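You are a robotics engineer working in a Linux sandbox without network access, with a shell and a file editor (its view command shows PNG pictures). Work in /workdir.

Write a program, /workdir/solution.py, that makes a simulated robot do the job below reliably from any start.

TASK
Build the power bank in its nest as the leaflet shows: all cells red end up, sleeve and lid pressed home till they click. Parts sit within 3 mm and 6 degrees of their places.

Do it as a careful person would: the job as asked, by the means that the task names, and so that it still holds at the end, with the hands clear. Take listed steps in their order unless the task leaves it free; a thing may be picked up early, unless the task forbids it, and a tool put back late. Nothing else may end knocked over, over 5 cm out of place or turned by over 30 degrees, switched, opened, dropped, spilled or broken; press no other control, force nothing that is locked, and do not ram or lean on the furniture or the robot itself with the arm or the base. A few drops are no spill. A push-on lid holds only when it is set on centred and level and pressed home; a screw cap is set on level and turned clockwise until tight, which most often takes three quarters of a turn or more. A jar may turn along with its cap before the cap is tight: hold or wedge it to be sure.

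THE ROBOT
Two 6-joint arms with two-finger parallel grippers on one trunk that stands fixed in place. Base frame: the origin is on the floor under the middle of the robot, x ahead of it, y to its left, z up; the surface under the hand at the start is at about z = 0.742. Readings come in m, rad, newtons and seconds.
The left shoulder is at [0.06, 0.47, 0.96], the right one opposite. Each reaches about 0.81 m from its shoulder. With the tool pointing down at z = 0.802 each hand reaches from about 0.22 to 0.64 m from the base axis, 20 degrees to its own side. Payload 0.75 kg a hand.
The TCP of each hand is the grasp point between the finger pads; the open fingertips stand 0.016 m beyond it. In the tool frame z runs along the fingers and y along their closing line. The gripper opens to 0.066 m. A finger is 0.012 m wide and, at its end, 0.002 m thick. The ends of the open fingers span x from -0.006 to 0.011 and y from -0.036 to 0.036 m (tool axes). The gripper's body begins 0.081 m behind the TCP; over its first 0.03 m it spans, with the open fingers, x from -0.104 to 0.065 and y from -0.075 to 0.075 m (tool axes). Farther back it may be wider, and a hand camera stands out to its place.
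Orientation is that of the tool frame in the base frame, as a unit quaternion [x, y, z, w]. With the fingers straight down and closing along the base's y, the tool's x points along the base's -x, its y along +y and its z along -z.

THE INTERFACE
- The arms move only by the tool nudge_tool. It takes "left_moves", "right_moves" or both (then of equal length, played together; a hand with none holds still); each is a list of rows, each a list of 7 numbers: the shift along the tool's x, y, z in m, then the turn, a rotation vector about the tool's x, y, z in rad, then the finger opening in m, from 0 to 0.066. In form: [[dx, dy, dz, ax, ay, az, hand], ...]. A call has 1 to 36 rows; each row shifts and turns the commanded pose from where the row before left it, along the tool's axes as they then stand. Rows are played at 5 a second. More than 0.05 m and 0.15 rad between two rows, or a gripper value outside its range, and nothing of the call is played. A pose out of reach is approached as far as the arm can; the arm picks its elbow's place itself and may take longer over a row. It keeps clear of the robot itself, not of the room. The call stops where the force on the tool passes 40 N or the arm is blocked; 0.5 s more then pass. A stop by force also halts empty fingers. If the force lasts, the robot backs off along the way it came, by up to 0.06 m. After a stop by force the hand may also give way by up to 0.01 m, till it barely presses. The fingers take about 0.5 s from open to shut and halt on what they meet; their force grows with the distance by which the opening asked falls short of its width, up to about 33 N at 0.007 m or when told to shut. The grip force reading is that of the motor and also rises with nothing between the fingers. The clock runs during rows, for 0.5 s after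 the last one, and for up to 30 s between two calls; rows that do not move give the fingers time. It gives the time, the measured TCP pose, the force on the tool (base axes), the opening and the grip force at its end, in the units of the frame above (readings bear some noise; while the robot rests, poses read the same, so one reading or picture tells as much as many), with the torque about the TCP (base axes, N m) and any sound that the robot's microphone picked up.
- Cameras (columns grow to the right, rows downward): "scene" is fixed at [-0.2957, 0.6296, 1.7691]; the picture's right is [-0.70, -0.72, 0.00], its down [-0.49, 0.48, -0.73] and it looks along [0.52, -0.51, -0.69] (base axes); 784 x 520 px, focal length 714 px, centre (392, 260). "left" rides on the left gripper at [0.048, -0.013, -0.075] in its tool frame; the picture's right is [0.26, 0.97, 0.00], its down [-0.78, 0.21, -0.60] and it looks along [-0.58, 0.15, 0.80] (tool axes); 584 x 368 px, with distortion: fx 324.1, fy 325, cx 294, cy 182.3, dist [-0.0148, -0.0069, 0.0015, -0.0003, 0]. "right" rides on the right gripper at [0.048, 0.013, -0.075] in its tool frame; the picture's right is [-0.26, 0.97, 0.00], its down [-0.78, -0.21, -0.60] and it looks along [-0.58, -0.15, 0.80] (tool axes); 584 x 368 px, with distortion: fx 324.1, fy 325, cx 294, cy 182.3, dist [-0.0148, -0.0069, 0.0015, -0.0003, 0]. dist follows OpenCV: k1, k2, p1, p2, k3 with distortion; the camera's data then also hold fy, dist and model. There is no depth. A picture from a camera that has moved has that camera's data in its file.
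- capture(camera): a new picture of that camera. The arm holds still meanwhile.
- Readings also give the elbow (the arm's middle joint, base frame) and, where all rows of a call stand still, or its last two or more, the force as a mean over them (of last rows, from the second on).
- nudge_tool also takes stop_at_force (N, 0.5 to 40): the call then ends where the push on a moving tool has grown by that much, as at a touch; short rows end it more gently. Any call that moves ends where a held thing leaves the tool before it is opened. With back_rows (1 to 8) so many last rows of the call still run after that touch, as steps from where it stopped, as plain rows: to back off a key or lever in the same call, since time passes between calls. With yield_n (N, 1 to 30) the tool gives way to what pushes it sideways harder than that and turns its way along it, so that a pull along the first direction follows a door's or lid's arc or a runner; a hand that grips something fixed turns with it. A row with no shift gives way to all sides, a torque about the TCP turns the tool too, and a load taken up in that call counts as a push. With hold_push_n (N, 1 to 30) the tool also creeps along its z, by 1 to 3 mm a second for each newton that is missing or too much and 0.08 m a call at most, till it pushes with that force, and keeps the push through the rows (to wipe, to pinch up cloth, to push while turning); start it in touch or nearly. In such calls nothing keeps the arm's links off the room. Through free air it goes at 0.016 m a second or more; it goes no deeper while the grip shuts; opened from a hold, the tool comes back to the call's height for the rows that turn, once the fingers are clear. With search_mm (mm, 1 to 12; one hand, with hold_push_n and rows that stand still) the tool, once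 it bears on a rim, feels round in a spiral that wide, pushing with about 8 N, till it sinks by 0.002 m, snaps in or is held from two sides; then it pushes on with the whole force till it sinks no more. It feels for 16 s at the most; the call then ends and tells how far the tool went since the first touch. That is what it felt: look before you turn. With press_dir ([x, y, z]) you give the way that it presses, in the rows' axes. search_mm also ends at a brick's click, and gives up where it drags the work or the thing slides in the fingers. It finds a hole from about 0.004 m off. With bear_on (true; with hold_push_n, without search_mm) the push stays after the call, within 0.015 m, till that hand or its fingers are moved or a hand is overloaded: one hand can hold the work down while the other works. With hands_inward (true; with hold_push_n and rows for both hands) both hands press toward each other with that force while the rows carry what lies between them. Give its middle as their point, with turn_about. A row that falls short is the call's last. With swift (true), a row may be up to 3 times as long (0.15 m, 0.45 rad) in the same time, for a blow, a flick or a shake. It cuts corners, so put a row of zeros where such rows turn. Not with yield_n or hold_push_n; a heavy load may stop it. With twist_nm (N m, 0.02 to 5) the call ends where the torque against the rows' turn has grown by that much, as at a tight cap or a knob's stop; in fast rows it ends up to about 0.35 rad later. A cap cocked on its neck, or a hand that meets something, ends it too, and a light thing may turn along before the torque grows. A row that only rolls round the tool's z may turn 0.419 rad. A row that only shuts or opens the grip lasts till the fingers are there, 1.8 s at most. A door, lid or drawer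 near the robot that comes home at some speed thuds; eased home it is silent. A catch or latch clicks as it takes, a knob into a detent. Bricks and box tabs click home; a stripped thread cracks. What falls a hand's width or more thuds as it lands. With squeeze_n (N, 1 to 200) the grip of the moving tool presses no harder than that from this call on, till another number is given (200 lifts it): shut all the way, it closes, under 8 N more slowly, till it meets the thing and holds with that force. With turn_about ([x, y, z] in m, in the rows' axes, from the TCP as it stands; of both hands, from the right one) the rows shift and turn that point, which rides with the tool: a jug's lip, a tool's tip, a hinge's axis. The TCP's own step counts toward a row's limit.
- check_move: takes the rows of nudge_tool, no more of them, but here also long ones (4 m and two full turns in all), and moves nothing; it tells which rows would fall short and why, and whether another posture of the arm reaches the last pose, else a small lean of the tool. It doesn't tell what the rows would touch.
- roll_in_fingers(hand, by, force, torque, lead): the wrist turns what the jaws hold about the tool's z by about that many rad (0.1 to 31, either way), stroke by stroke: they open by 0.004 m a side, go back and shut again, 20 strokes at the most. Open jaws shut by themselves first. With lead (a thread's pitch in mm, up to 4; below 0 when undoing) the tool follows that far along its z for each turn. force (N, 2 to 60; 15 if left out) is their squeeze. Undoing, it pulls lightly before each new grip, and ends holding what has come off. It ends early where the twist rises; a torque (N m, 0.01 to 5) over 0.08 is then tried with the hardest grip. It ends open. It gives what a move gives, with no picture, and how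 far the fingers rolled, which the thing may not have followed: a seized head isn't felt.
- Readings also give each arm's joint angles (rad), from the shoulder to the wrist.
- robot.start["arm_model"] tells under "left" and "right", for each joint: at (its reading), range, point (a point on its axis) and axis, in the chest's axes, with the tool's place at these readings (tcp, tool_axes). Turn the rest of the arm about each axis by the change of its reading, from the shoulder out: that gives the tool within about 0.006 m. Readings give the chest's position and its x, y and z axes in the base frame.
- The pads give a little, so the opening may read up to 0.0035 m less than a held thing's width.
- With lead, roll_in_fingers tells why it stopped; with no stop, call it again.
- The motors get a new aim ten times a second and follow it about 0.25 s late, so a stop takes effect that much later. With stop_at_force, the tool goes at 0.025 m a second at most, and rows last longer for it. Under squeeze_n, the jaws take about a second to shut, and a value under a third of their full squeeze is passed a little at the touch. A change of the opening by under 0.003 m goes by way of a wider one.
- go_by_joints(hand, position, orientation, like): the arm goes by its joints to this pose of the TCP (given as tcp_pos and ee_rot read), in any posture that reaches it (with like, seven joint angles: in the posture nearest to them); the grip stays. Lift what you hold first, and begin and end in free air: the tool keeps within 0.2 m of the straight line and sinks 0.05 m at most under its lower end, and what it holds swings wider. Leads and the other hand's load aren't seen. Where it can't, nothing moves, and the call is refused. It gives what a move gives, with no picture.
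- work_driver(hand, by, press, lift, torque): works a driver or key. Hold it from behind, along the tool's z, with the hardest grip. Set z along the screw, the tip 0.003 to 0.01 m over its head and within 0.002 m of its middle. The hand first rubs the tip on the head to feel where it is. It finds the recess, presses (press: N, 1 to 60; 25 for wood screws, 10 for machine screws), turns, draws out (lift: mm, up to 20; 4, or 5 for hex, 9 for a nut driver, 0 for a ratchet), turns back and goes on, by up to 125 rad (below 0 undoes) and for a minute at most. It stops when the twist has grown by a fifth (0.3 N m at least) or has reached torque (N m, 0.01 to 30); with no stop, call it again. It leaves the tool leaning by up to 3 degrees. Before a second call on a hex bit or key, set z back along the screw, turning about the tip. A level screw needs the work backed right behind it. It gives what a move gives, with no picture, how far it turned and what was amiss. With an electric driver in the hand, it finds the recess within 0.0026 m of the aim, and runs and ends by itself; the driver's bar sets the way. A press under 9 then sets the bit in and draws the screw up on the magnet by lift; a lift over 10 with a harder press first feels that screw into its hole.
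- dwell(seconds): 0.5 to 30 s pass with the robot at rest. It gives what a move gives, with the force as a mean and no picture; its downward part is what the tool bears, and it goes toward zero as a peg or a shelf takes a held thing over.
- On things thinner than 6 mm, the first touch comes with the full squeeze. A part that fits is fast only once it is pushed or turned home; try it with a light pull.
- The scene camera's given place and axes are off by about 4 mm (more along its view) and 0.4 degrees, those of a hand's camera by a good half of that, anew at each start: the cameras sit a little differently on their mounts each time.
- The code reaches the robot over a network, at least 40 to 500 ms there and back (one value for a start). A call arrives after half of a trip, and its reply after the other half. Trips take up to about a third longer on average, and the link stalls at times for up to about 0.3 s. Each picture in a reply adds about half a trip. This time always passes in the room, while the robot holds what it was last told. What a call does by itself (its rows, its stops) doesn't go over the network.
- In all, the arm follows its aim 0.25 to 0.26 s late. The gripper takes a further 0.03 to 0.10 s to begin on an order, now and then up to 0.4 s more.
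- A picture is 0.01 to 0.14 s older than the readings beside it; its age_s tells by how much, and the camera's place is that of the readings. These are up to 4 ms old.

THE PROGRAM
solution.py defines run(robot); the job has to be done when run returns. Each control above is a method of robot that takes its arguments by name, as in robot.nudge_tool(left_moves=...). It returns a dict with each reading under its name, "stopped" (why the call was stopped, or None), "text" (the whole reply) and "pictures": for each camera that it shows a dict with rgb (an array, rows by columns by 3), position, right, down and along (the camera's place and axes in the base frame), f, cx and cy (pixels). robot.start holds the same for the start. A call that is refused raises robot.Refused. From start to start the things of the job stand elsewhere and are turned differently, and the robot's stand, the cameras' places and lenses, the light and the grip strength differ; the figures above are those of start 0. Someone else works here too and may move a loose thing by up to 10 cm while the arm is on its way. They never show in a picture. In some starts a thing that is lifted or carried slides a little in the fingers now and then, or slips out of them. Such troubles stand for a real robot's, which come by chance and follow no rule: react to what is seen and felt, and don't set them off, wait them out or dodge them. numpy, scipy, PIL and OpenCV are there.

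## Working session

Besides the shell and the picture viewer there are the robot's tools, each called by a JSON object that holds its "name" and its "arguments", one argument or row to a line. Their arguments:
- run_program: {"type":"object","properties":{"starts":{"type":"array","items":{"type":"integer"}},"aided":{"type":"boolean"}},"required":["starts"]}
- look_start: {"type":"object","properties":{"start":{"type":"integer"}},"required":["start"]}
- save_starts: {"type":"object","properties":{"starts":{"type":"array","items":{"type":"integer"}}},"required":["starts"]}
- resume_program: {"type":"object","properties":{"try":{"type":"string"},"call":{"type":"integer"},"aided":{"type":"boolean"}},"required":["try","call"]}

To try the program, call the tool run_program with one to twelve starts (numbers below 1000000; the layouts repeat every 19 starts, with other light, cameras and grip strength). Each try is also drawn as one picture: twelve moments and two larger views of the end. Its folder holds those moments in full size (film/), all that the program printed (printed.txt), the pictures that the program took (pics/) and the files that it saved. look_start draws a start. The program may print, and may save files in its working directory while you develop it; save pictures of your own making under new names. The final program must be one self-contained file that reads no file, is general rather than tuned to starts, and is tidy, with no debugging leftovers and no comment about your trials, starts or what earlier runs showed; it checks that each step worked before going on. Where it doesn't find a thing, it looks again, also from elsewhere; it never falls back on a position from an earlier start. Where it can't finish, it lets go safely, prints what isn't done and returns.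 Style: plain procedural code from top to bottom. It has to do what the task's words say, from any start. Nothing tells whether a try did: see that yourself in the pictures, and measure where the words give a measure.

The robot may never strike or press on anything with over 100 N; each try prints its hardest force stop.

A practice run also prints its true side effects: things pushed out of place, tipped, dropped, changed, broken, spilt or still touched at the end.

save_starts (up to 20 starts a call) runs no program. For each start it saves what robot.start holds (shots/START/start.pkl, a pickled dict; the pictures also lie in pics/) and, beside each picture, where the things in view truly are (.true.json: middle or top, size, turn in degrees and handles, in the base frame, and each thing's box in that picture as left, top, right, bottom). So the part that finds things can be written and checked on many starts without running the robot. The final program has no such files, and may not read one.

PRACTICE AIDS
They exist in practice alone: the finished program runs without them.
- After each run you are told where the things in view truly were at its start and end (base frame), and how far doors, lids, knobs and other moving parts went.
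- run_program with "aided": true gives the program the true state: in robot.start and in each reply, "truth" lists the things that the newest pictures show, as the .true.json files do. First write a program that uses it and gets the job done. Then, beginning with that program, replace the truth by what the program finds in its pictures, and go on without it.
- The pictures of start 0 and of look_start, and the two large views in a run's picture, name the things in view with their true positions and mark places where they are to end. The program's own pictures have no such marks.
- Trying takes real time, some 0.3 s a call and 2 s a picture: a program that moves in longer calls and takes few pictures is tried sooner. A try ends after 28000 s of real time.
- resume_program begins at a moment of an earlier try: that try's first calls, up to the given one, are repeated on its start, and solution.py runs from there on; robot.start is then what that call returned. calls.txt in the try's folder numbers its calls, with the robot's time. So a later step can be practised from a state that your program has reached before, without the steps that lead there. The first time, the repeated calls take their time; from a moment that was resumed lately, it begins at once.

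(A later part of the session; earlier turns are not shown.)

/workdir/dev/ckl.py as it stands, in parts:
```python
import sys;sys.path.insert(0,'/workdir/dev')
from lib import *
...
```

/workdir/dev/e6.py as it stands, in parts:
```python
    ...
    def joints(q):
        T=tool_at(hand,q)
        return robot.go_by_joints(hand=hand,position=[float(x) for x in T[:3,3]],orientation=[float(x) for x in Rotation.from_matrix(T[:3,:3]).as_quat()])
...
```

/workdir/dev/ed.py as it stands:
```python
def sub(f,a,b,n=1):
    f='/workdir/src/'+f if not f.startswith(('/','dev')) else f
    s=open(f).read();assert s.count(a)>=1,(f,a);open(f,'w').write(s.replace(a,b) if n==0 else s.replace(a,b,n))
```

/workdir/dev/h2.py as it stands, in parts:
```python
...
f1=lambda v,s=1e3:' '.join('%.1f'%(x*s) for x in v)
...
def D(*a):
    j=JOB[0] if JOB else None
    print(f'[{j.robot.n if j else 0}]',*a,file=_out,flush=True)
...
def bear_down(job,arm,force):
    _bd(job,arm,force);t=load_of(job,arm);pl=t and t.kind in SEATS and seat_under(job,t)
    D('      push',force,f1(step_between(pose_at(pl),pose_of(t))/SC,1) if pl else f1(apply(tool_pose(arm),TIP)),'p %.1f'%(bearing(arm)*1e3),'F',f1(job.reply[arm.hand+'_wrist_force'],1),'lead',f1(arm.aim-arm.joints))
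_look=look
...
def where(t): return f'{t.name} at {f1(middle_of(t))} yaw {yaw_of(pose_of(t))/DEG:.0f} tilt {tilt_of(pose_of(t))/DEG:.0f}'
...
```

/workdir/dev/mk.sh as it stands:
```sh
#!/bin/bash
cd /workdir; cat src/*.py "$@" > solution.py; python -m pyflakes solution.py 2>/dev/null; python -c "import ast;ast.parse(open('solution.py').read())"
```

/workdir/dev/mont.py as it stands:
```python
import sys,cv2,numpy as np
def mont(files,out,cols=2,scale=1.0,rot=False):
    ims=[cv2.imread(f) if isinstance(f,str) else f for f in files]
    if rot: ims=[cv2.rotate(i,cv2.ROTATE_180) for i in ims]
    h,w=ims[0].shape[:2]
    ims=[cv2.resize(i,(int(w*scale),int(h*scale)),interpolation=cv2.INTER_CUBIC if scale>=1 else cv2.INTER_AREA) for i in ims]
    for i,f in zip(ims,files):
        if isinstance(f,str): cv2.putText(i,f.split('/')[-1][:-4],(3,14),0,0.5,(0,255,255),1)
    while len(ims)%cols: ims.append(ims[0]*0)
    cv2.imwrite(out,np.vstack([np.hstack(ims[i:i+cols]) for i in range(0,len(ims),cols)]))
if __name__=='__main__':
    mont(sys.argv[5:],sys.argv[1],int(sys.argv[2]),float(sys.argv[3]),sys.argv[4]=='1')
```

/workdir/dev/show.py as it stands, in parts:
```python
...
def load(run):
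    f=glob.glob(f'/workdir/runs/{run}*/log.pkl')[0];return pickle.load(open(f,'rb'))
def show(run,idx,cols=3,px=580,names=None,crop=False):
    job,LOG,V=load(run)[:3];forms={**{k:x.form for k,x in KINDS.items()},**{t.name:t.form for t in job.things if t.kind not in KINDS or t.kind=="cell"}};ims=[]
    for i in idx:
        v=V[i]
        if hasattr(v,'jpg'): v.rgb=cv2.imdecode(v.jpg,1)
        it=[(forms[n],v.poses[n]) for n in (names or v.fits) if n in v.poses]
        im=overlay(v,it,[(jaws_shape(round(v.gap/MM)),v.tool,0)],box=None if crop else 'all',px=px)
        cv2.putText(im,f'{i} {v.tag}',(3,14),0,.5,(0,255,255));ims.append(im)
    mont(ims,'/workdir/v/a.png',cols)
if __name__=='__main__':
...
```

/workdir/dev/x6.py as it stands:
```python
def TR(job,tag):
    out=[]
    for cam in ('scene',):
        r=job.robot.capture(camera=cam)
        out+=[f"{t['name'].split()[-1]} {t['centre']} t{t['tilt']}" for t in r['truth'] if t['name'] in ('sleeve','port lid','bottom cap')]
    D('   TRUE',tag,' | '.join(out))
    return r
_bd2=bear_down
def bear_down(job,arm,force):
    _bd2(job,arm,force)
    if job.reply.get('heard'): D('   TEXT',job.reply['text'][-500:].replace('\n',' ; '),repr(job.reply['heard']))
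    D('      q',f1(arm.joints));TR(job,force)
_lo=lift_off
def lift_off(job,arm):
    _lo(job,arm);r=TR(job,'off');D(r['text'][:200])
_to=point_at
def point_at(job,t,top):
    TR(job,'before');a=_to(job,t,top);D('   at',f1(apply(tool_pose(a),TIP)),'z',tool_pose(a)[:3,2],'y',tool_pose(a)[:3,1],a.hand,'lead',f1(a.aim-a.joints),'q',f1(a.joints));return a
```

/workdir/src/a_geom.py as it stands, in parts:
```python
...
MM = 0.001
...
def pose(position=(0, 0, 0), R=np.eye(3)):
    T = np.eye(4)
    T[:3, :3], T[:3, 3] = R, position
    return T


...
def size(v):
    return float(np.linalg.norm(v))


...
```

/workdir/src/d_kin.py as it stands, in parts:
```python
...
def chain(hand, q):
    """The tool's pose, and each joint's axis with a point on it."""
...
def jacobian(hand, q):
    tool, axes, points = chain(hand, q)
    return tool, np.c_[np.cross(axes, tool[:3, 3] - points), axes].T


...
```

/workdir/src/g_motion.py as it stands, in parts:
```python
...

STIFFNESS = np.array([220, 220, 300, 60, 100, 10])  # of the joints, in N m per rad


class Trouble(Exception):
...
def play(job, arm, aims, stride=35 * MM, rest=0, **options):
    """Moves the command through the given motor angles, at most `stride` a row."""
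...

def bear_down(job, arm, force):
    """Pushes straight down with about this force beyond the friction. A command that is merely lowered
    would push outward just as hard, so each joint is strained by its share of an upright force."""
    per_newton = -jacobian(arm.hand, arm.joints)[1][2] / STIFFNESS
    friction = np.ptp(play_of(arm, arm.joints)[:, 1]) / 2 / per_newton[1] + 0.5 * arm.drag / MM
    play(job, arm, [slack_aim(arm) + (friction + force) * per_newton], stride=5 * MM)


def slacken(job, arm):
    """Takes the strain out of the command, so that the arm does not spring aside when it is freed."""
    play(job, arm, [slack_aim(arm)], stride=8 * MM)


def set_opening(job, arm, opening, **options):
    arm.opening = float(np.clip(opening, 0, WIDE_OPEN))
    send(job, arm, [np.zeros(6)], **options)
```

```bash
cd /workdir; awk '/  at /{f=1} f' runs/042_start52/dbg.txt | cut -c1-560
```

```text
[822]   at -0.0 -0.7 2.6 -0.2 -0.1 -0.1 lift 0.0025 p -3.3
[828]   look6r: nest 1.00/0.2/0.0 lid 0.81/1.0/1.9
[828]   LID rests 0.2 -0.1 1.8 -0.1 1.3 -0.0
[829]    TRUE before cap [0.45, 0.0, 0.755] t0 | sleeve [0.45, 0.0, 0.795] t0 | lid [0.45, -0.001, 0.839] t0
[831]   look7r: nest 1.00/0.2/0.0 lid 0.79/1.0/0.2
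[832]        1.9 4.6 -13.7 p -4.3 s 0.0 F -2.2 2.6 -25.4
[833]        3.3 4.4 -10.1 p -7.8 s 0.0 F 2.9 3.9 -38.9
[834]        4.2 2.2 -10.2 p -7.7 s 0.0 F 1.3 0.0 -30.9
[835]        3.3 1.4 -10.8 p -7.2 s 0.0 F -3.3 6.0 -41.1
[836]        3.1 1.4 -10.8 p -7.2 s 0.0 F -4.9 6.0 -40.9
[837]        2.1 3.0 -10.6 p -7.3 s 0.0 F -3.7 5.6 -39.9
[838]        1.9 2.5 -10.3 p -7.6 s 0.0 F 3.4 2.2 -34.3
[839]        0.1 0.2 -10.8 p -7.0 s 3.7 F 3.1 1.8 -32.8
[840]        0.6 0.3 -7.8 p -6.4 s 2.5 F 2.8 1.8 -29.2
[841]        -0.3 0.1 -6.0 p -5.7 s 2.5 F 3.0 2.6 -28.5
[842]    at 454.0 6.8 849.9 z [ 0.08  0.48 -0.87] y [ 0.98 -0.18 -0.01] right lead 2.9 1.3 -24.8 8.6 -0.2 -7.5 q 741.3 724.3 1216.9 452.4 843.3 2217.9
[843]       push 1 453.4 5.9 849.0 p 2.0 F 11.7 12.2 4.9 lead -0.5 0.5 -7.5 -6.8 12.2 4.6
[843]       q 741.8 720.6 1227.4 452.0 834.6 2213.3
[844]    TRUE 1 cap [0.449, -0.001, 0.755] t0 | sleeve [0.449, -0.001, 0.795] t0 | lid [0.449, -0.001, 0.839] t0
[845]       push 1.5 453.1 5.4 849.0 p 3.9 F 13.7 12.7 6.1 lead -0.9 2.1 -4.5 -6.0 11.2 -2.5
[845]       q 742.7 716.6 1235.3 450.3 827.3 2215.8
[846]    TRUE 1.5 cap [0.449, -0.001, 0.755] t0 | sleeve [0.449, -0.001, 0.795] t0 | lid [0.449, -0.001, 0.839] t1
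[847]       push 2 452.9 5.5 848.9 p 5.0 F 12.5 12.8 6.7 lead -1.0 1.7 -1.0 -7.4 10.6 0.6
[847]       q 743.7 714.3 1240.4 449.8 820.9 2215.2
[848]    TRUE 2 cap [0.449, -0.001, 0.755] t0 | sleeve [0.449, -0.001, 0.795] t0 | lid [0.449, -0.001, 0.838] t0
[849]       push 3.5 452.6 5.3 848.9 p 8.1 F 12.9 13.1 7.8 lead -0.9 7.4 -2.6 -10.2 14.7 2.7
[849]       q 744.6 710.4 1248.9 450.5 811.4 2212.5
[850]    TRUE 3.5 cap [0.449, -0.001, 0.755] t0 | sleeve [0.449, -0.001, 0.795] t0 | lid [0.449, -0.002, 0.838] t1
[851]       push 5 452.4 5.0 848.9 p 11.3 F 12.0 11.1 8.7 lead -0.9 10.2 2.4 -8.4 11.7 4.8
[851]       q 745.5 707.8 1254.1 448.2 805.8 2207.7
[852]    TRUE 5 cap [0.449, -0.001, 0.755] t0 | sleeve [0.449, -0.001, 0.795] t0 | lid [0.448, -0.002, 0.838] t1
[853]       push 7 452.5 4.9 848.5 p 15.1 F 9.1 9.5 12.2 lead -1.6 15.3 3.9 -8.1 16.2 -1.1
[853]       q 747.1 705.5 1260.2 443.7 797.0 2208.8
[854]    TRUE 7 cap [0.449, -0.001, 0.755] t0 | sleeve [0.449, -0.001, 0.795] t0 | lid [0.448, -0.002, 0.838] t1
[855]    heard snap, pop
[855]       push 9 452.3 4.6 847.5 p 18.6 F 7.2 8.3 13.4 lead -0.8 21.3 1.9 -15.4 21.7 5.0
[855]    TEXT _tcp_pos: [0.4556, -0.0202, 0.8602] ; right_ee_rot: [0.729, 0.632, 0.203, -0.164] ; right_wrist_force: [7.2, 8.3, 13.4] ; right_moment: [0.04, -0.18, 0.03] ; right_opening: 0.0 ; right_finger_force: 0.0 ; right_joint angles: [0.749, 0.703, 0.0, 1.269, 0.445, 0.784, 2.203] ; right_elbow: [0.2351, -0.3069, 1.1499] ; right joints allow a turn about the tool's z of: [0.873, -5.236] ; chest position: [-0.0001, -0.0001, 0.96] ; chest axes: [[1.0, 0.0, 0.0001], [0.0, 1.0, -0.0001], [-0.0001, 0.0001, 1.0]] ; heard: snap, pop 'snap, pop'
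[855]       q 747.9 702.6 1270.6 444.9 784.0 2203.8
[856]    TRUE 9 cap [0.449, -0.001, 0.755] t0 | sleeve [0.449, -0.001, 0.795] t1 | lid [0.448, -0.002, 0.837] t1
[857]       push 11 452.3 4.5 847.4 p 23.8 F 11.4 11.6 16.3 lead -0.7 25.6 10.7 -14.7 15.6 1.4
[857]       q 748.6 700.8 1274.6 443.8 778.5 2202.4
[858]    TRUE 11 cap [0.449, -0.001, 0.755] t0 | sleeve [0.449, -0.001, 0.795] t1 | lid [0.448, -0.002, 0.837] t1
[859]       push 13 452.4 4.6 847.3 p 27.7 F 12.7 11.5 18.2 lead -3.0 31.9 11.4 -8.3 21.3 -3.2
[859]       q 751.6 698.1 1280.3 434.6 768.7 2205.6
[860]    TRUE 13 cap [0.449, -0.001, 0.755] t0 | sleeve [0.449, -0.001, 0.795] t1 | lid [0.448, -0.002, 0.837] t1
[861]       push 15 452.4 4.5 847.5 p 32.3 F 9.3 9.2 21.3 lead -0.9 37.3 14.5 -16.6 19.1 2.6
[861]       q 752.5 695.4 1285.3 432.4 762.6 2203.0
[862]    TRUE 15 cap [0.449, -0.001, 0.755] t0 | sleeve [0.449, -0.001, 0.795] t1 | lid [0.448, -0.002, 0.837] t1
[866]    TRUE off cap [0.449, -0.001, 0.755] t0 | sleeve [0.449, -0.001, 0.795] t0 | lid [0.449, -0.001, 0.837] t0
[866] taken
[866] !! Setback: there is no click.
[868]   face 450.7 6.4 839.7 lid left
[869]   look8l: nest 0.96/0.2/0.0 lid 0.80/1.0/1.6
[869]   sits True -0.6 0.5 0.8 0.0 0.3 -0.7
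[871]   face 449.8 7.0 844.9 lid right
[872]   look9r: nest 0.98/0.2/0.0 sleeve? 0.30/0.1/0.0 lid 0.88/1.0/1.2
[872]   sits True -0.4 -0.6 0.4 0.1 0.2 -0.6
[873] !! left []
[873] !! lid <snap, pop> | calls 873 views 10 cpu 6
```

```bash
cd /workdir; cat > /tmp/e.py <<'E'
import sys;sys.path.insert(0,'/workdir/dev')
from ed import sub
s=open('/workdir/src/g_motion.py').read()
a=s.index('def bear_down');b=s.index('def set_opening')
s=s[:a]+'''def bear_down(job, arm, force):
    """Strains each joint by its share of an upright force; a command that is merely lowered would push
    outward just as hard. The force readings tell how the motors are strained now. Only the shoulder
    is to move, so it alone gets more for its friction."""
    J = jacobian(arm.hand, arm.joints)[1]
    strain = -J.T @ np.r_[job.reply[arm.hand + "_wrist_force"], job.reply[arm.hand + "_moment"]]
    wanted = -J[2] * (force + np.eye(6)[1] * SHOULDER_FRICTION * (force > 0))
    play(job, arm, [arm.aim + (wanted - strain) / STIFFNESS], stride=5 * MM, rest=1)


def slacken(job, arm):
    """Takes the strain out of the command, so that the arm does not spring aside when it is freed."""
    bear_down(job, arm, 0)


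'''+s[b:]
s=s.replace('''  # of the joints, in N m per rad
''','''  # of the joints, in N m per rad
SHOULDER_FRICTION = 5.5  # as an upright force at the tool
''')
open('/workdir/src/g_motion.py','w').write(s)
sub('dev/h2.py',"""'lead',f1(arm.aim-arm.joints))""","""'lead',f1(arm.aim-arm.joints),'tau',f1(tau(job,arm),1))
def tau(job,arm): return -jacobian(arm.hand,arm.joints)[1].T@np.r_[job.reply[arm.hand+'_wrist_force'],job.reply[arm.hand+'_moment']]""")
E
python /tmp/e.py; cat > dev/x7.py <<'E'
_cdt=check_table
def check_table(job,arm,thing,close=False):
    _cdt(job,arm,thing,close)
    if thing.kind=='lid' and thing.pose[2,3]>0.8 and not close:
        base=arm.aim.copy();W=[]
        for k in (0,1,2,3,2,1,0,-1,-2,-3,-4,-3,-2,-1,0,1,2):
            play(job,arm,[base+k*np.array([3,-6,8,5,5,10])*1e-3],rest=2);W.append((arm.aim.copy(),arm.joints.copy(),tau(job,arm)))
            D('   wig',k,'dq',f1(arm.joints-base),'lead',f1(arm.aim-arm.joints),'tau',' '.join('%.2f'%x for x in tau(job,arm)))
        A,Q,T=map(np.array,zip(*W))
        for j in range(6):
            c=np.polyfit(A[:,j]-Q[:,j],T[:,j],1);D('   K',j,'%.0f centre %.1f resid %.2f range %.2f %.2f'%(c[0],-c[1]/c[0]*1e3,np.std(np.polyval(c,A[:,j]-Q[:,j])-T[:,j]),T[:,j].min(),T[:,j].max()))
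        play(job,arm,[base])
E
dev/mk.sh dev/h2.py dev/state.py dev/x6.py dev/x7.py
```

```text
(no output)
```

{"name": "resume_program", "arguments": {
  "try": "039_start52",
  "call": 791,
  "aided": true
}}

```text
start 52: the program ran to its end; ended at 1204 s after 90 calls; force stops 0; side effects: none; picture: runs/043_start52/film.png
truly, at the start (base frame, m): bottom cap middle [0.35, 0.066, 0.749], turned 158.0 degrees; green contact board middle [0.464, -0.172, 0.756], turned -91.0 degrees; cell cage middle [0.316, 0.276, 0.782], turned -110.0 degrees; cell middle [0.338, 0.376, 0.774], turned -140.0 degrees; cell middle [0.465, 0.305, 0.779], turned -50.0 degrees; cell middle [0.33, 0.205, 0.774], turned 128.0 degrees; cell middle [0.56, 0.248, 0.749], turned 87.0 degrees; cell middle [0.328, 0.153, 0.774], turned -123.0 degrees; cell middle [0.412, 0.063, 0.756], turned -12.0 degrees; blue contact board middle [0.463, -0.272, 0.759], turned -91.0 degrees; red control board middle [0.461, -0.372, 0.76], turned -91.0 degrees; power button middle [0.357, -0.181, 0.748], turned 125.0 degrees; sleeve middle [0.323, -0.094, 0.781], turned -55.0 degrees; port lid middle [0.35, -0.362, 0.749], turned 4.0 degrees; board rest middle [0.463, -0.272, 0.748], turned -91.0 degrees; leaflet middle [0.622, -0.008, 0.873], turned -92.0 degrees
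truly, at the end (base frame, m): bottom cap middle [0.449, 0.0, 0.755], turned -90.0 degrees; red control board middle [0.45, -0.001, 0.836], turned -90.0 degrees; power button middle [0.439, -0.001, 0.84], turned 11.0 degrees; sleeve middle [0.449, 0.0, 0.795], turned -89.0 degrees; port lid middle [0.449, 0.0, 0.837], turned -89.0 degrees; charger middle [0.293, -0.675, 0.753], turned -90.0 degrees; cable box middle [0.39, -0.675, 0.749], turned -92.0 degrees; board rest middle [0.463, -0.272, 0.748], turned -91.0 degrees; cell stand middle [0.464, 0.245, 0.753], turned -90.0 degrees
left []
lid <snap> | calls 881 views 9 cpu 4
```

```bash
cd /workdir; awk '/  at /{f=1} f' runs/043_start52/dbg.txt | grep -v TEXT | cut -c1-200
```

```text
[828]   at 0.0 -0.4 2.6 -0.7 0.2 -0.2 lift 0.0025 p -0.8
[834]   look6r: nest 1.00/0.2/0.0 lid 0.78/1.0/1.9
[834]   LID rests -0.0 0.2 1.9 -0.0 1.5 -0.1
[835]    TRUE before cap [0.45, 0.0, 0.755] t0 | sleeve [0.45, 0.0, 0.795] t0 | lid [0.45, 0.0, 0.839] t0
[837]   look7r: nest 0.89/0.3/0.0 lid 0.77/1.0/0.0
[838]    wig 0 dq 0.5 26.8 17.1 -8.8 4.3 0.5 lead -0.5 -26.8 -17.1 8.8 -4.3 -0.5 tau 0.80 -0.03 3.98 -0.16 2.98 0.13
[839]    wig 1 dq 2.4 21.2 21.4 -9.0 3.0 13.8 lead 0.6 -27.2 -13.4 14.0 2.0 -3.8 tau 1.27 -0.94 3.48 -0.10 3.23 0.00
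[840]    wig 2 dq 2.1 15.9 32.1 6.5 3.8 14.1 lead 3.9 -27.9 -16.1 3.5 6.2 5.9 tau 1.19 -0.13 4.18 -0.17 3.50 0.05
[841]    wig 3 dq 5.8 9.5 40.9 7.9 8.4 29.7 lead 3.2 -27.5 -16.9 7.1 6.6 0.3 tau 1.74 -0.72 3.50 0.06 3.25 0.05
[842]    wig 2 dq 5.8 9.2 40.3 4.5 9.6 21.9 lead 0.2 -21.2 -24.3 5.5 0.4 -1.9 tau 0.04 -1.90 -0.39 -0.02 0.35 -0.09
[843]    wig 1 dq 5.8 9.0 39.5 3.9 -1.4 15.1 lead -2.8 -15.0 -31.5 1.1 6.4 -5.1 tau 0.49 -0.69 1.07 -0.09 0.95 -0.03
[844]    wig 0 dq 4.1 8.9 28.4 -7.8 -1.3 6.4 lead -4.1 -8.9 -28.4 7.8 1.3 -6.4 tau -0.31 -2.04 -3.31 0.29 -1.75 -0.09
[845]    wig -1 dq 0.9 10.0 24.7 -9.3 -7.7 -2.3 lead -3.9 -4.0 -32.7 4.3 2.7 -7.7 tau -1.10 -1.50 -3.61 0.10 -2.44 -0.10
[846]    wig -2 dq -3.9 12.5 9.4 -13.0 -7.4 -19.5 lead -2.1 -0.5 -25.4 3.0 -2.6 -0.5 tau -1.17 0.17 -1.92 -0.14 -1.79 -0.06
[847]    wig -3 dq -5.8 12.7 10.3 -16.8 -17.6 -28.1 lead -3.2 5.3 -34.3 1.8 2.6 -1.9 tau -0.69 -0.26 -2.77 0.19 -2.25 0.02
[848]    wig -4 dq -7.4 24.1 -7.1 -26.1 -18.6 -33.0 lead -4.6 -0.1 -24.9 6.1 -1.4 -7.0 tau -1.27 -1.13 -4.23 0.14 -2.89 -0.09
[849]    wig -3 dq -7.3 24.0 -6.9 -26.6 -17.0 -24.9 lead -1.7 -6.0 -17.1 11.6 2.0 -5.1 tau -0.60 0.77 0.44 -0.14 0.18 0.03
[850]    wig -2 dq -8.0 23.5 1.7 -18.0 -11.6 -24.5 lead 2.0 -11.5 -17.7 8.0 1.6 4.5 tau 0.83 0.48 1.91 0.12 1.41 0.11
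[851]    wig -1 dq -4.0 23.4 10.7 -16.1 -11.2 -12.3 lead 1.0 -17.4 -18.7 11.1 6.2 2.3 tau 0.83 0.25 3.54 -0.06 2.75 0.11
[852]    wig 0 dq -0.1 23.1 23.1 -11.4 -6.9 -1.3 lead 0.1 -23.1 -23.1 11.4 6.9 1.3 tau 0.91 -1.90 1.40 0.23 1.98 0.09
[853]    wig 1 dq 0.4 16.0 35.4 -0.0 -2.4 6.5 lead 2.6 -22.0 -27.4 5.0 7.4 3.5 tau 0.66 -1.16 1.69 0.12 1.96 0.07
[854]    wig 2 dq 1.9 13.9 38.2 10.3 1.0 9.5 lead 4.1 -25.9 -22.2 -0.3 9.0 10.5 tau 1.68 -0.98 3.50 -0.03 3.26 0.04
[854]    K 0 298 centre -1.4 resid 0.50 range -1.27 1.74
[854]    K 1 13 centre 39.7 resid 0.83 range -2.04 0.77
[854]    K 2 337 centre -25.2 resid 1.92 range -4.23 4.18
[854]    K 3 0 centre -106.5 resid 0.14 range -0.17 0.29
[854]    K 4 294 centre 0.2 resid 1.94 range -2.89 3.50
[854]    K 5 10 centre -2.1 resid 0.06 range -0.10 0.13
[856]        1.2 4.2 -15.7 p -2.3 s 0.0 F -0.6 2.9 -19.4
[857]        3.5 0.7 -10.6 p -7.4 s 0.0 F 0.4 3.4 -37.0
[858]        2.8 -0.4 -10.9 p -7.0 s 0.0 F -3.9 -1.4 -26.8
[859]        1.5 1.6 -11.1 p -6.7 s 3.8 F -1.8 1.9 -30.8
[860]        0.9 1.3 -7.8 p -6.1 s 2.5 F -1.8 5.5 -35.2
[861]        0.2 0.4 -6.0 p -5.5 s 2.5 F 1.1 3.9 -30.5
[862]    at 453.9 7.3 849.3 z [ 0.08  0.48 -0.87] y [ 0.98 -0.17 -0.01] right lead 1.4 -1.3 -20.6 7.5 -5.0 -1.4 q 740.9 728.9 1209.6 453.9 850.6 2209.0
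[863]       push 1 453.3 6.9 848.7 p 12.4 F 5.3 2.8 11.3 lead 9.4 18.0 -8.0 -2.0 19.2 2.4 tau 1.2 7.3 5.6 -0.5 1.7 0.1
[863]       q 739.5 729.5 1210.6 459.1 853.4 2204.9
[864]    TRUE 1 cap [0.449, 0.0, 0.755] t0 | sleeve [0.449, -0.001, 0.795] t0 | lid [0.449, -0.001, 0.838] t0
[865]       push 1.5 453.7 7.4 849.1 p -2.8 F -1.6 -2.3 5.0 lead 4.3 2.8 -21.7 3.0 2.1 -1.1 tau 0.1 2.5 0.8 -0.3 -0.4 -0.0
[865]       q 739.2 730.7 1207.5 460.6 854.4 2197.0
[866]    TRUE 1.5 cap [0.45, 0.0, 0.755] t0 | sleeve [0.45, 0.0, 0.795] t0 | lid [0.449, 0.0, 0.839] t0
[867]       push 2 453.9 7.5 848.8 p 2.3 F -10.0 -9.0 7.4 lead 3.6 10.8 -21.3 6.3 8.0 -2.1 tau -1.0 3.2 -1.1 -0.2 -2.0 0.0
[867]       q 739.4 731.6 1206.8 459.6 853.6 2202.4
[868]    TRUE 2 cap [0.45, 0.0, 0.755] t0 | sleeve [0.45, 0.0, 0.795] t0 | lid [0.449, 0.0, 0.838] t0
[869]       push 3.5 453.2 6.9 848.7 p 12.1 F 1.0 0.5 9.8 lead 10.0 18.6 -8.9 1.4 18.2 -2.6 tau 0.3 6.4 4.2 -0.4 1.2 0.1
[869]       q 737.4 733.8 1202.1 464.0 865.3 2201.1
[870]    TRUE 3.5 cap [0.449, 0.0, 0.755] t0 | sleeve [0.449, -0.001, 0.795] t0 | lid [0.449, -0.001, 0.838] t0
[871]       push 5 453.3 7.0 848.7 p 8.7 F -4.4 -4.9 9.1 lead 10.0 16.3 -13.5 -1.1 5.2 -2.8 tau -0.1 4.8 1.4 -0.3 -0.7 0.1
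[871]       q 735.9 735.7 1198.7 468.3 869.3 2186.8
[872]    TRUE 5 cap [0.449, 0.0, 0.755] t0 | sleeve [0.449, 0.0, 0.795] t0 | lid [0.449, 0.0, 0.838] t0
[873]    heard snap
[873]       push 7 454.0 7.0 847.4 p 16.6 F -5.7 -6.2 13.2 lead 11.6 22.0 -1.7 -3.5 8.9 -5.3 tau 0.1 7.5 2.7 -0.6 -0.3 -0.0
[873]       q 734.7 742.0 1190.4 468.0 876.0 2183.3
[874]    TRUE 7 cap [0.449, 0.0, 0.755] t0 | sleeve [0.449, 0.0, 0.795] t0 | lid [0.449, 0.0, 0.837] t0
[875]       push 0 453.1 6.7 847.9 p -7.1 F 3.0 1.3 0.5 lead 10.8 -10.7 -10.9 7.8 7.0 -1.2 tau 1.0 1.0 1.4 0.1 1.0 0.0
[875]       q 735.0 740.5 1190.5 467.2 881.0 2183.4
[876]    TRUE 0 cap [0.449, -0.001, 0.755] t0 | sleeve [0.449, -0.001, 0.796] t0 | lid [0.449, -0.001, 0.838] t0
[879]    TRUE off cap [0.449, 0.0, 0.755] t0 | sleeve [0.449, 0.0, 0.795] t0 | lid [0.449, 0.0, 0.837] t0
[879] taken
[880]   look8r: nest 1.00/0.2/0.0 lid 0.78/1.0/0.4
[881] !! left []
[881] !! lid <snap> | calls 881 views 9 cpu 4
```

```bash
cd /workdir; cat > /tmp/a.py <<'E'
import sys;sys.path.insert(0,'/workdir/dev')
from lib import *
import matplotlib;matplotlib.use('Agg');import matplotlib.pyplot as plt
runs=['039_start51','039_start52','039_start53','039_start41','039_start57','039_start49']
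fig,ax=plt.subplots(2,6,figsize=(18,7))
for c,r in enumerate(runs):
    job,LOG,V=pickle.load(open(f'/workdir/runs/{r}/log.pkl','rb'))[:3]
    for j in (1,2):
      for hand,mk in (('left','x'),('right','o')):
        P=[]
        for i in range(1,len(LOG)):
            h,a,q,m,b=LOG[i];h0,a0,q0,m0,b0=LOG[i-1]
            if h==hand and h0==h and np.abs(q-q0).max()<0.05 and abs(q[j]-q0[j])>0.003 and -m[2]>0.008:
                T,axes,pts=chain(h,q);P.append((i,(a-q)[j]*1e3,np.sign(q[j]-q0[j]),size((pts[3]-pts[j])[:2]),size((T[:3,3]-pts[j])[:2])))
        P=np.array(P)
        if len(P): ax[j-1,c].scatter(P[:,4],P[:,1],c=np.where(P[:,2]>0,'r','b'),marker=mk,s=14,alpha=.3+.7*P[:,0]/len(LOG))
      ax[j-1,c].set_title(r+' j%d'%j);ax[j-1,c].grid()
plt.tight_layout();plt.savefig('/workdir/v/a.png',dpi=75)
E
python /tmp/a.py
```

```text
Traceback (most recent call last):
  File "/tmp/a.py", line 3, in <module>
    import matplotlib;matplotlib.use('Agg');import matplotlib.pyplot as plt
    ^^^^^^^^^^^^^^^^^
ModuleNotFoundError: No module named 'matplotlib'
```

View /workdir/v/a.png

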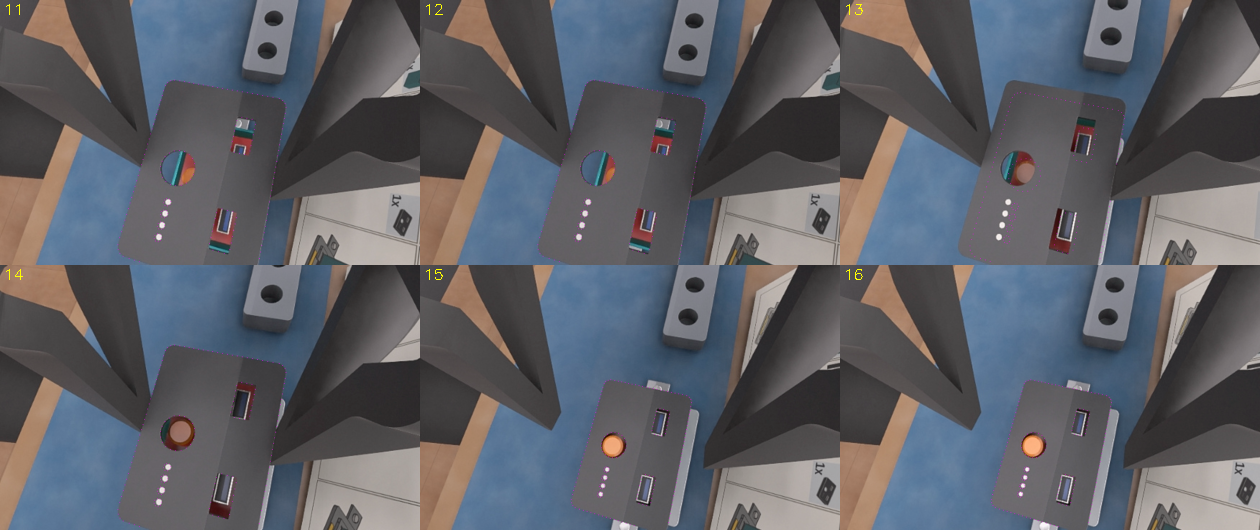

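```bash
cd /workdir; ls; wc -l src/*.py; cat dev/mk.sh; ls runs | tail -20
```

```text
bak
dev
pics
runs
shots
solution.py
src
start0
v
    87 src/a_geom.py
   150 src/b_shape.py
   185 src/c_parts.py
    68 src/d_kin.py
   196 src/e_vision.py
   127 src/f_belief.py
   139 src/g_motion.py
    50 src/h_look.py
   137 src/i_room.py
   156 src/j_plan.py
   333 src/l_find.py
   184 src/m_search.py
   250 src/n_handle.py
   318 src/o_main.py
  2380 total
#!/bin/bash
cd /workdir; cat src/*.py "$@" > solution.py; python -m pyflakes solution.py 2>/dev/null; python -c "import ast;ast.parse(open('solution.py').read())"
034_start10
035_start13
035_start14
035_start15
035_start17
035_start3
035_start8
036_start14
037_start15
038_start13
039_start41
039_start49
039_start51
039_start52
039_start53
039_start57
040_start52
041_start52
042_start52
043_start52
```

```bash
cd /workdir; cat src/g_motion.py
```

```text
# ----------------------------------------------------------------------------
# Motion. The command (`aim`) is kept as motor angles. Friction and weight make
# each joint trail it by an amount that depends on the way the joint last moved.
# ----------------------------------------------------------------------------

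STIFFNESS = np.array([220, 220, 300, 60, 100, 10])  # of the joints, in N m per rad
SHOULDER_FRICTION = 5.5  # as an upright force at the tool


class Trouble(Exception):
    """A step did not work out and has to be looked at and tried again."""


def wrist_reach(arm, joints):
    return size((chain(arm.hand, joints)[2][3] - SHOULDER[arm.hand])[:2])


def play_of(arm, joints):
    """How far the command leads each joint while that moves backward, and forward."""
    raising = -75 * wrist_reach(arm, joints)
    return np.array([[-2.5, raising, -13, -2.5, -4, -2.5], [2.5, -6, 2, 2.5, 3, 2.5]]) * 1e-3


def take_reading(job, reply):
    for arm in job.arms.values():
        set_joints(job, arm, joints_read(reply, arm.hand))
        arm.gap = reply[arm.hand + "_opening"]
    job.reply = reply
    click, pop = (sound in str(reply.get("heard")) for sound in ("snap", "pop"))
    job.clicks, job.popped = job.clicks + click, pop or job.popped and not click


def slack_aim(arm):
    return arm.joints + play_of(arm, arm.joints).mean(axis=0)


def lose_aim(arm, why):
    """After a stop, or a move that fell short, the command is no longer known exactly."""
    arm.aim, arm.aim_known = slack_aim(arm), False
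    raise Trouble(f"the {arm.hand} arm did not get there ({why})")


def send(job, arm, rows, **options):
    rows = [[float(x) for x in row] + [float(arm.opening)] for row in rows]
    for first in range(0, len(rows), 36):
        take_reading(job, job.robot.nudge_tool(**{arm.hand + "_moves": rows[first:first + 36]}, **options))
        if job.reply["stopped"] or "out of reach" in job.reply["text"]:
            lose_aim(arm, job.reply["stopped"] or "out of reach")


def play(job, arm, aims, stride=35 * MM, rest=0, **options):
    """Moves the command through the given motor angles, at most `stride` a row."""
    rows = []
    for aim in aims:
        for n in itertools.count(1):
            poses = [tool_at(arm.hand, q) for q in np.linspace(arm.aim, aim, n + 1)]
            steps = [step_between(np.eye(4), inv(A) @ B) for A, B in itertools.pairwise(poses)]
            if all(size(step[:3]) < stride and size(step[3:]) < 0.145 for step in steps):
                break
        rows, arm.aim = rows + steps, aim
    send(job, arm, rows + [np.zeros(6)] * rest, **options)


def regain_aim(job, arm):
    """Makes the command known again, by naming the pose in which the arm stands."""
    aim = slack_aim(arm)
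    T = tool_at(arm.hand, aim)
    with contextlib.suppress(job.robot.Refused):
        take_reading(job, job.robot.go_by_joints(hand=arm.hand, position=T[:3, 3].tolist(),
                                                 orientation=Rotation.from_matrix(T[:3, :3]).as_quat().tolist()))
        arm.aim, arm.aim_known = aim, True


def follow(job, arm, path, **options):
    """Takes the joints through the waypoints, with the command leading each by its play."""
    aims, lead = [], arm.aim - arm.joints
    for before, joints in itertools.pairwise([arm.joints, *path]):
        if np.isnan(joints).any():
            raise Trouble("the place is out of reach")
        backward, forward = play_of(arm, joints)
        lead = np.select([joints > before + 0.002, joints < before - 0.002], [forward, backward], lead)
        aims.append(joints + lead)
    play(job, arm, aims, **options)
    if path and np.abs(arm.joints - path[-1]).max() > 0.06:
        lose_aim(arm, "it stands off its aim")


def shift_aim(job, arm, shift, stride=12 * MM, **options):
    """Shifts the command without turning it, which is the steadiest way for the arm to move."""
    aim = joints_for(arm.hand, moved(tool_at(arm.hand, arm.aim), shift))
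    if np.isnan(aim).any():
        raise Trouble("the place is out of reach")
    n = int(size(shift) / stride) + 1
    row = np.r_[shift @ tool_at(arm.hand, arm.aim)[:3, :3] / n, 0, 0, 0]
    arm.aim = aim
    send(job, arm, [row] * n, **options)


def steer(job, arm, miss, sink, free=False):
    """One small step down and against a level miss. It takes up the waist's play at once, and it adds
    nothing where the command already strains. In `free` air only friction holds, so it may strain more."""
    axes, start = about_z(arm.joints[0]), tool_pose(arm)[:3, 3]
    gain, strain = 1.3 if free and arm.sticks else 0.65, 2.2 if free else 1
    outward, across, _ = gain * np.clip(np.r_[miss[:2], 0] @ axes, -3 * MM, 3 * MM)
    lead, (backward, forward) = arm.aim - arm.joints, play_of(arm, arm.joints)
    reach = wrist_reach(arm, arm.joints)
    if abs(across) > 0.25 * MM:
        across += np.sign(across) * max(0.7 * forward[0] - np.sign(across) * lead[0], 0) * reach
    across = np.clip(across, min((-0.008 * strain - lead[0]) * reach, 0), max((0.008 * strain - lead[0]) * reach, 0))
    if lead[2] < backward[2] - 0.01 * strain if outward > 0 else lead[2] > forward[2] + 0.012 * strain:
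        outward = 0
    shift_aim(job, arm, axes @ (outward, across, -sink))
    arm.sticks = abs((tool_pose(arm)[:2, 3] - start[:2]) @ unit(miss[:2])) < 0.15 * size(miss[:2])


def bearing(arm):
    """How far the tool stands above where it would hang in free air: about 0.6 N a millimetre."""
    above = tool_at(arm.hand, arm.joints)[2, 3] - tool_at(arm.hand, arm.aim)[2, 3]
    return above - 3.5 * MM + 0.013 * wrist_reach(arm, arm.joints)


def bear_down(job, arm, force):
    """Strains each joint by its share of an upright force; a command that is merely lowered would push
    outward just as hard. The force readings tell how the motors are strained now. Only the shoulder
    is to move, so it alone gets more for its friction."""
    J = jacobian(arm.hand, arm.joints)[1]
    strain = -J.T @ np.r_[job.reply[arm.hand + "_wrist_force"], job.reply[arm.hand + "_moment"]]
    wanted = -J[2] * (force + np.eye(6)[1] * SHOULDER_FRICTION * (force > 0))
    play(job, arm, [arm.aim + (wanted - strain) / STIFFNESS], stride=5 * MM, rest=1)


def slacken(job, arm):
    """Takes the strain out of the command, so that the arm does not spring aside when it is freed."""
    bear_down(job, arm, 0)


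def set_opening(job, arm, opening, **options):
    arm.opening = float(np.clip(opening, 0, WIDE_OPEN))
    send(job, arm, [np.zeros(6)], **options)
```

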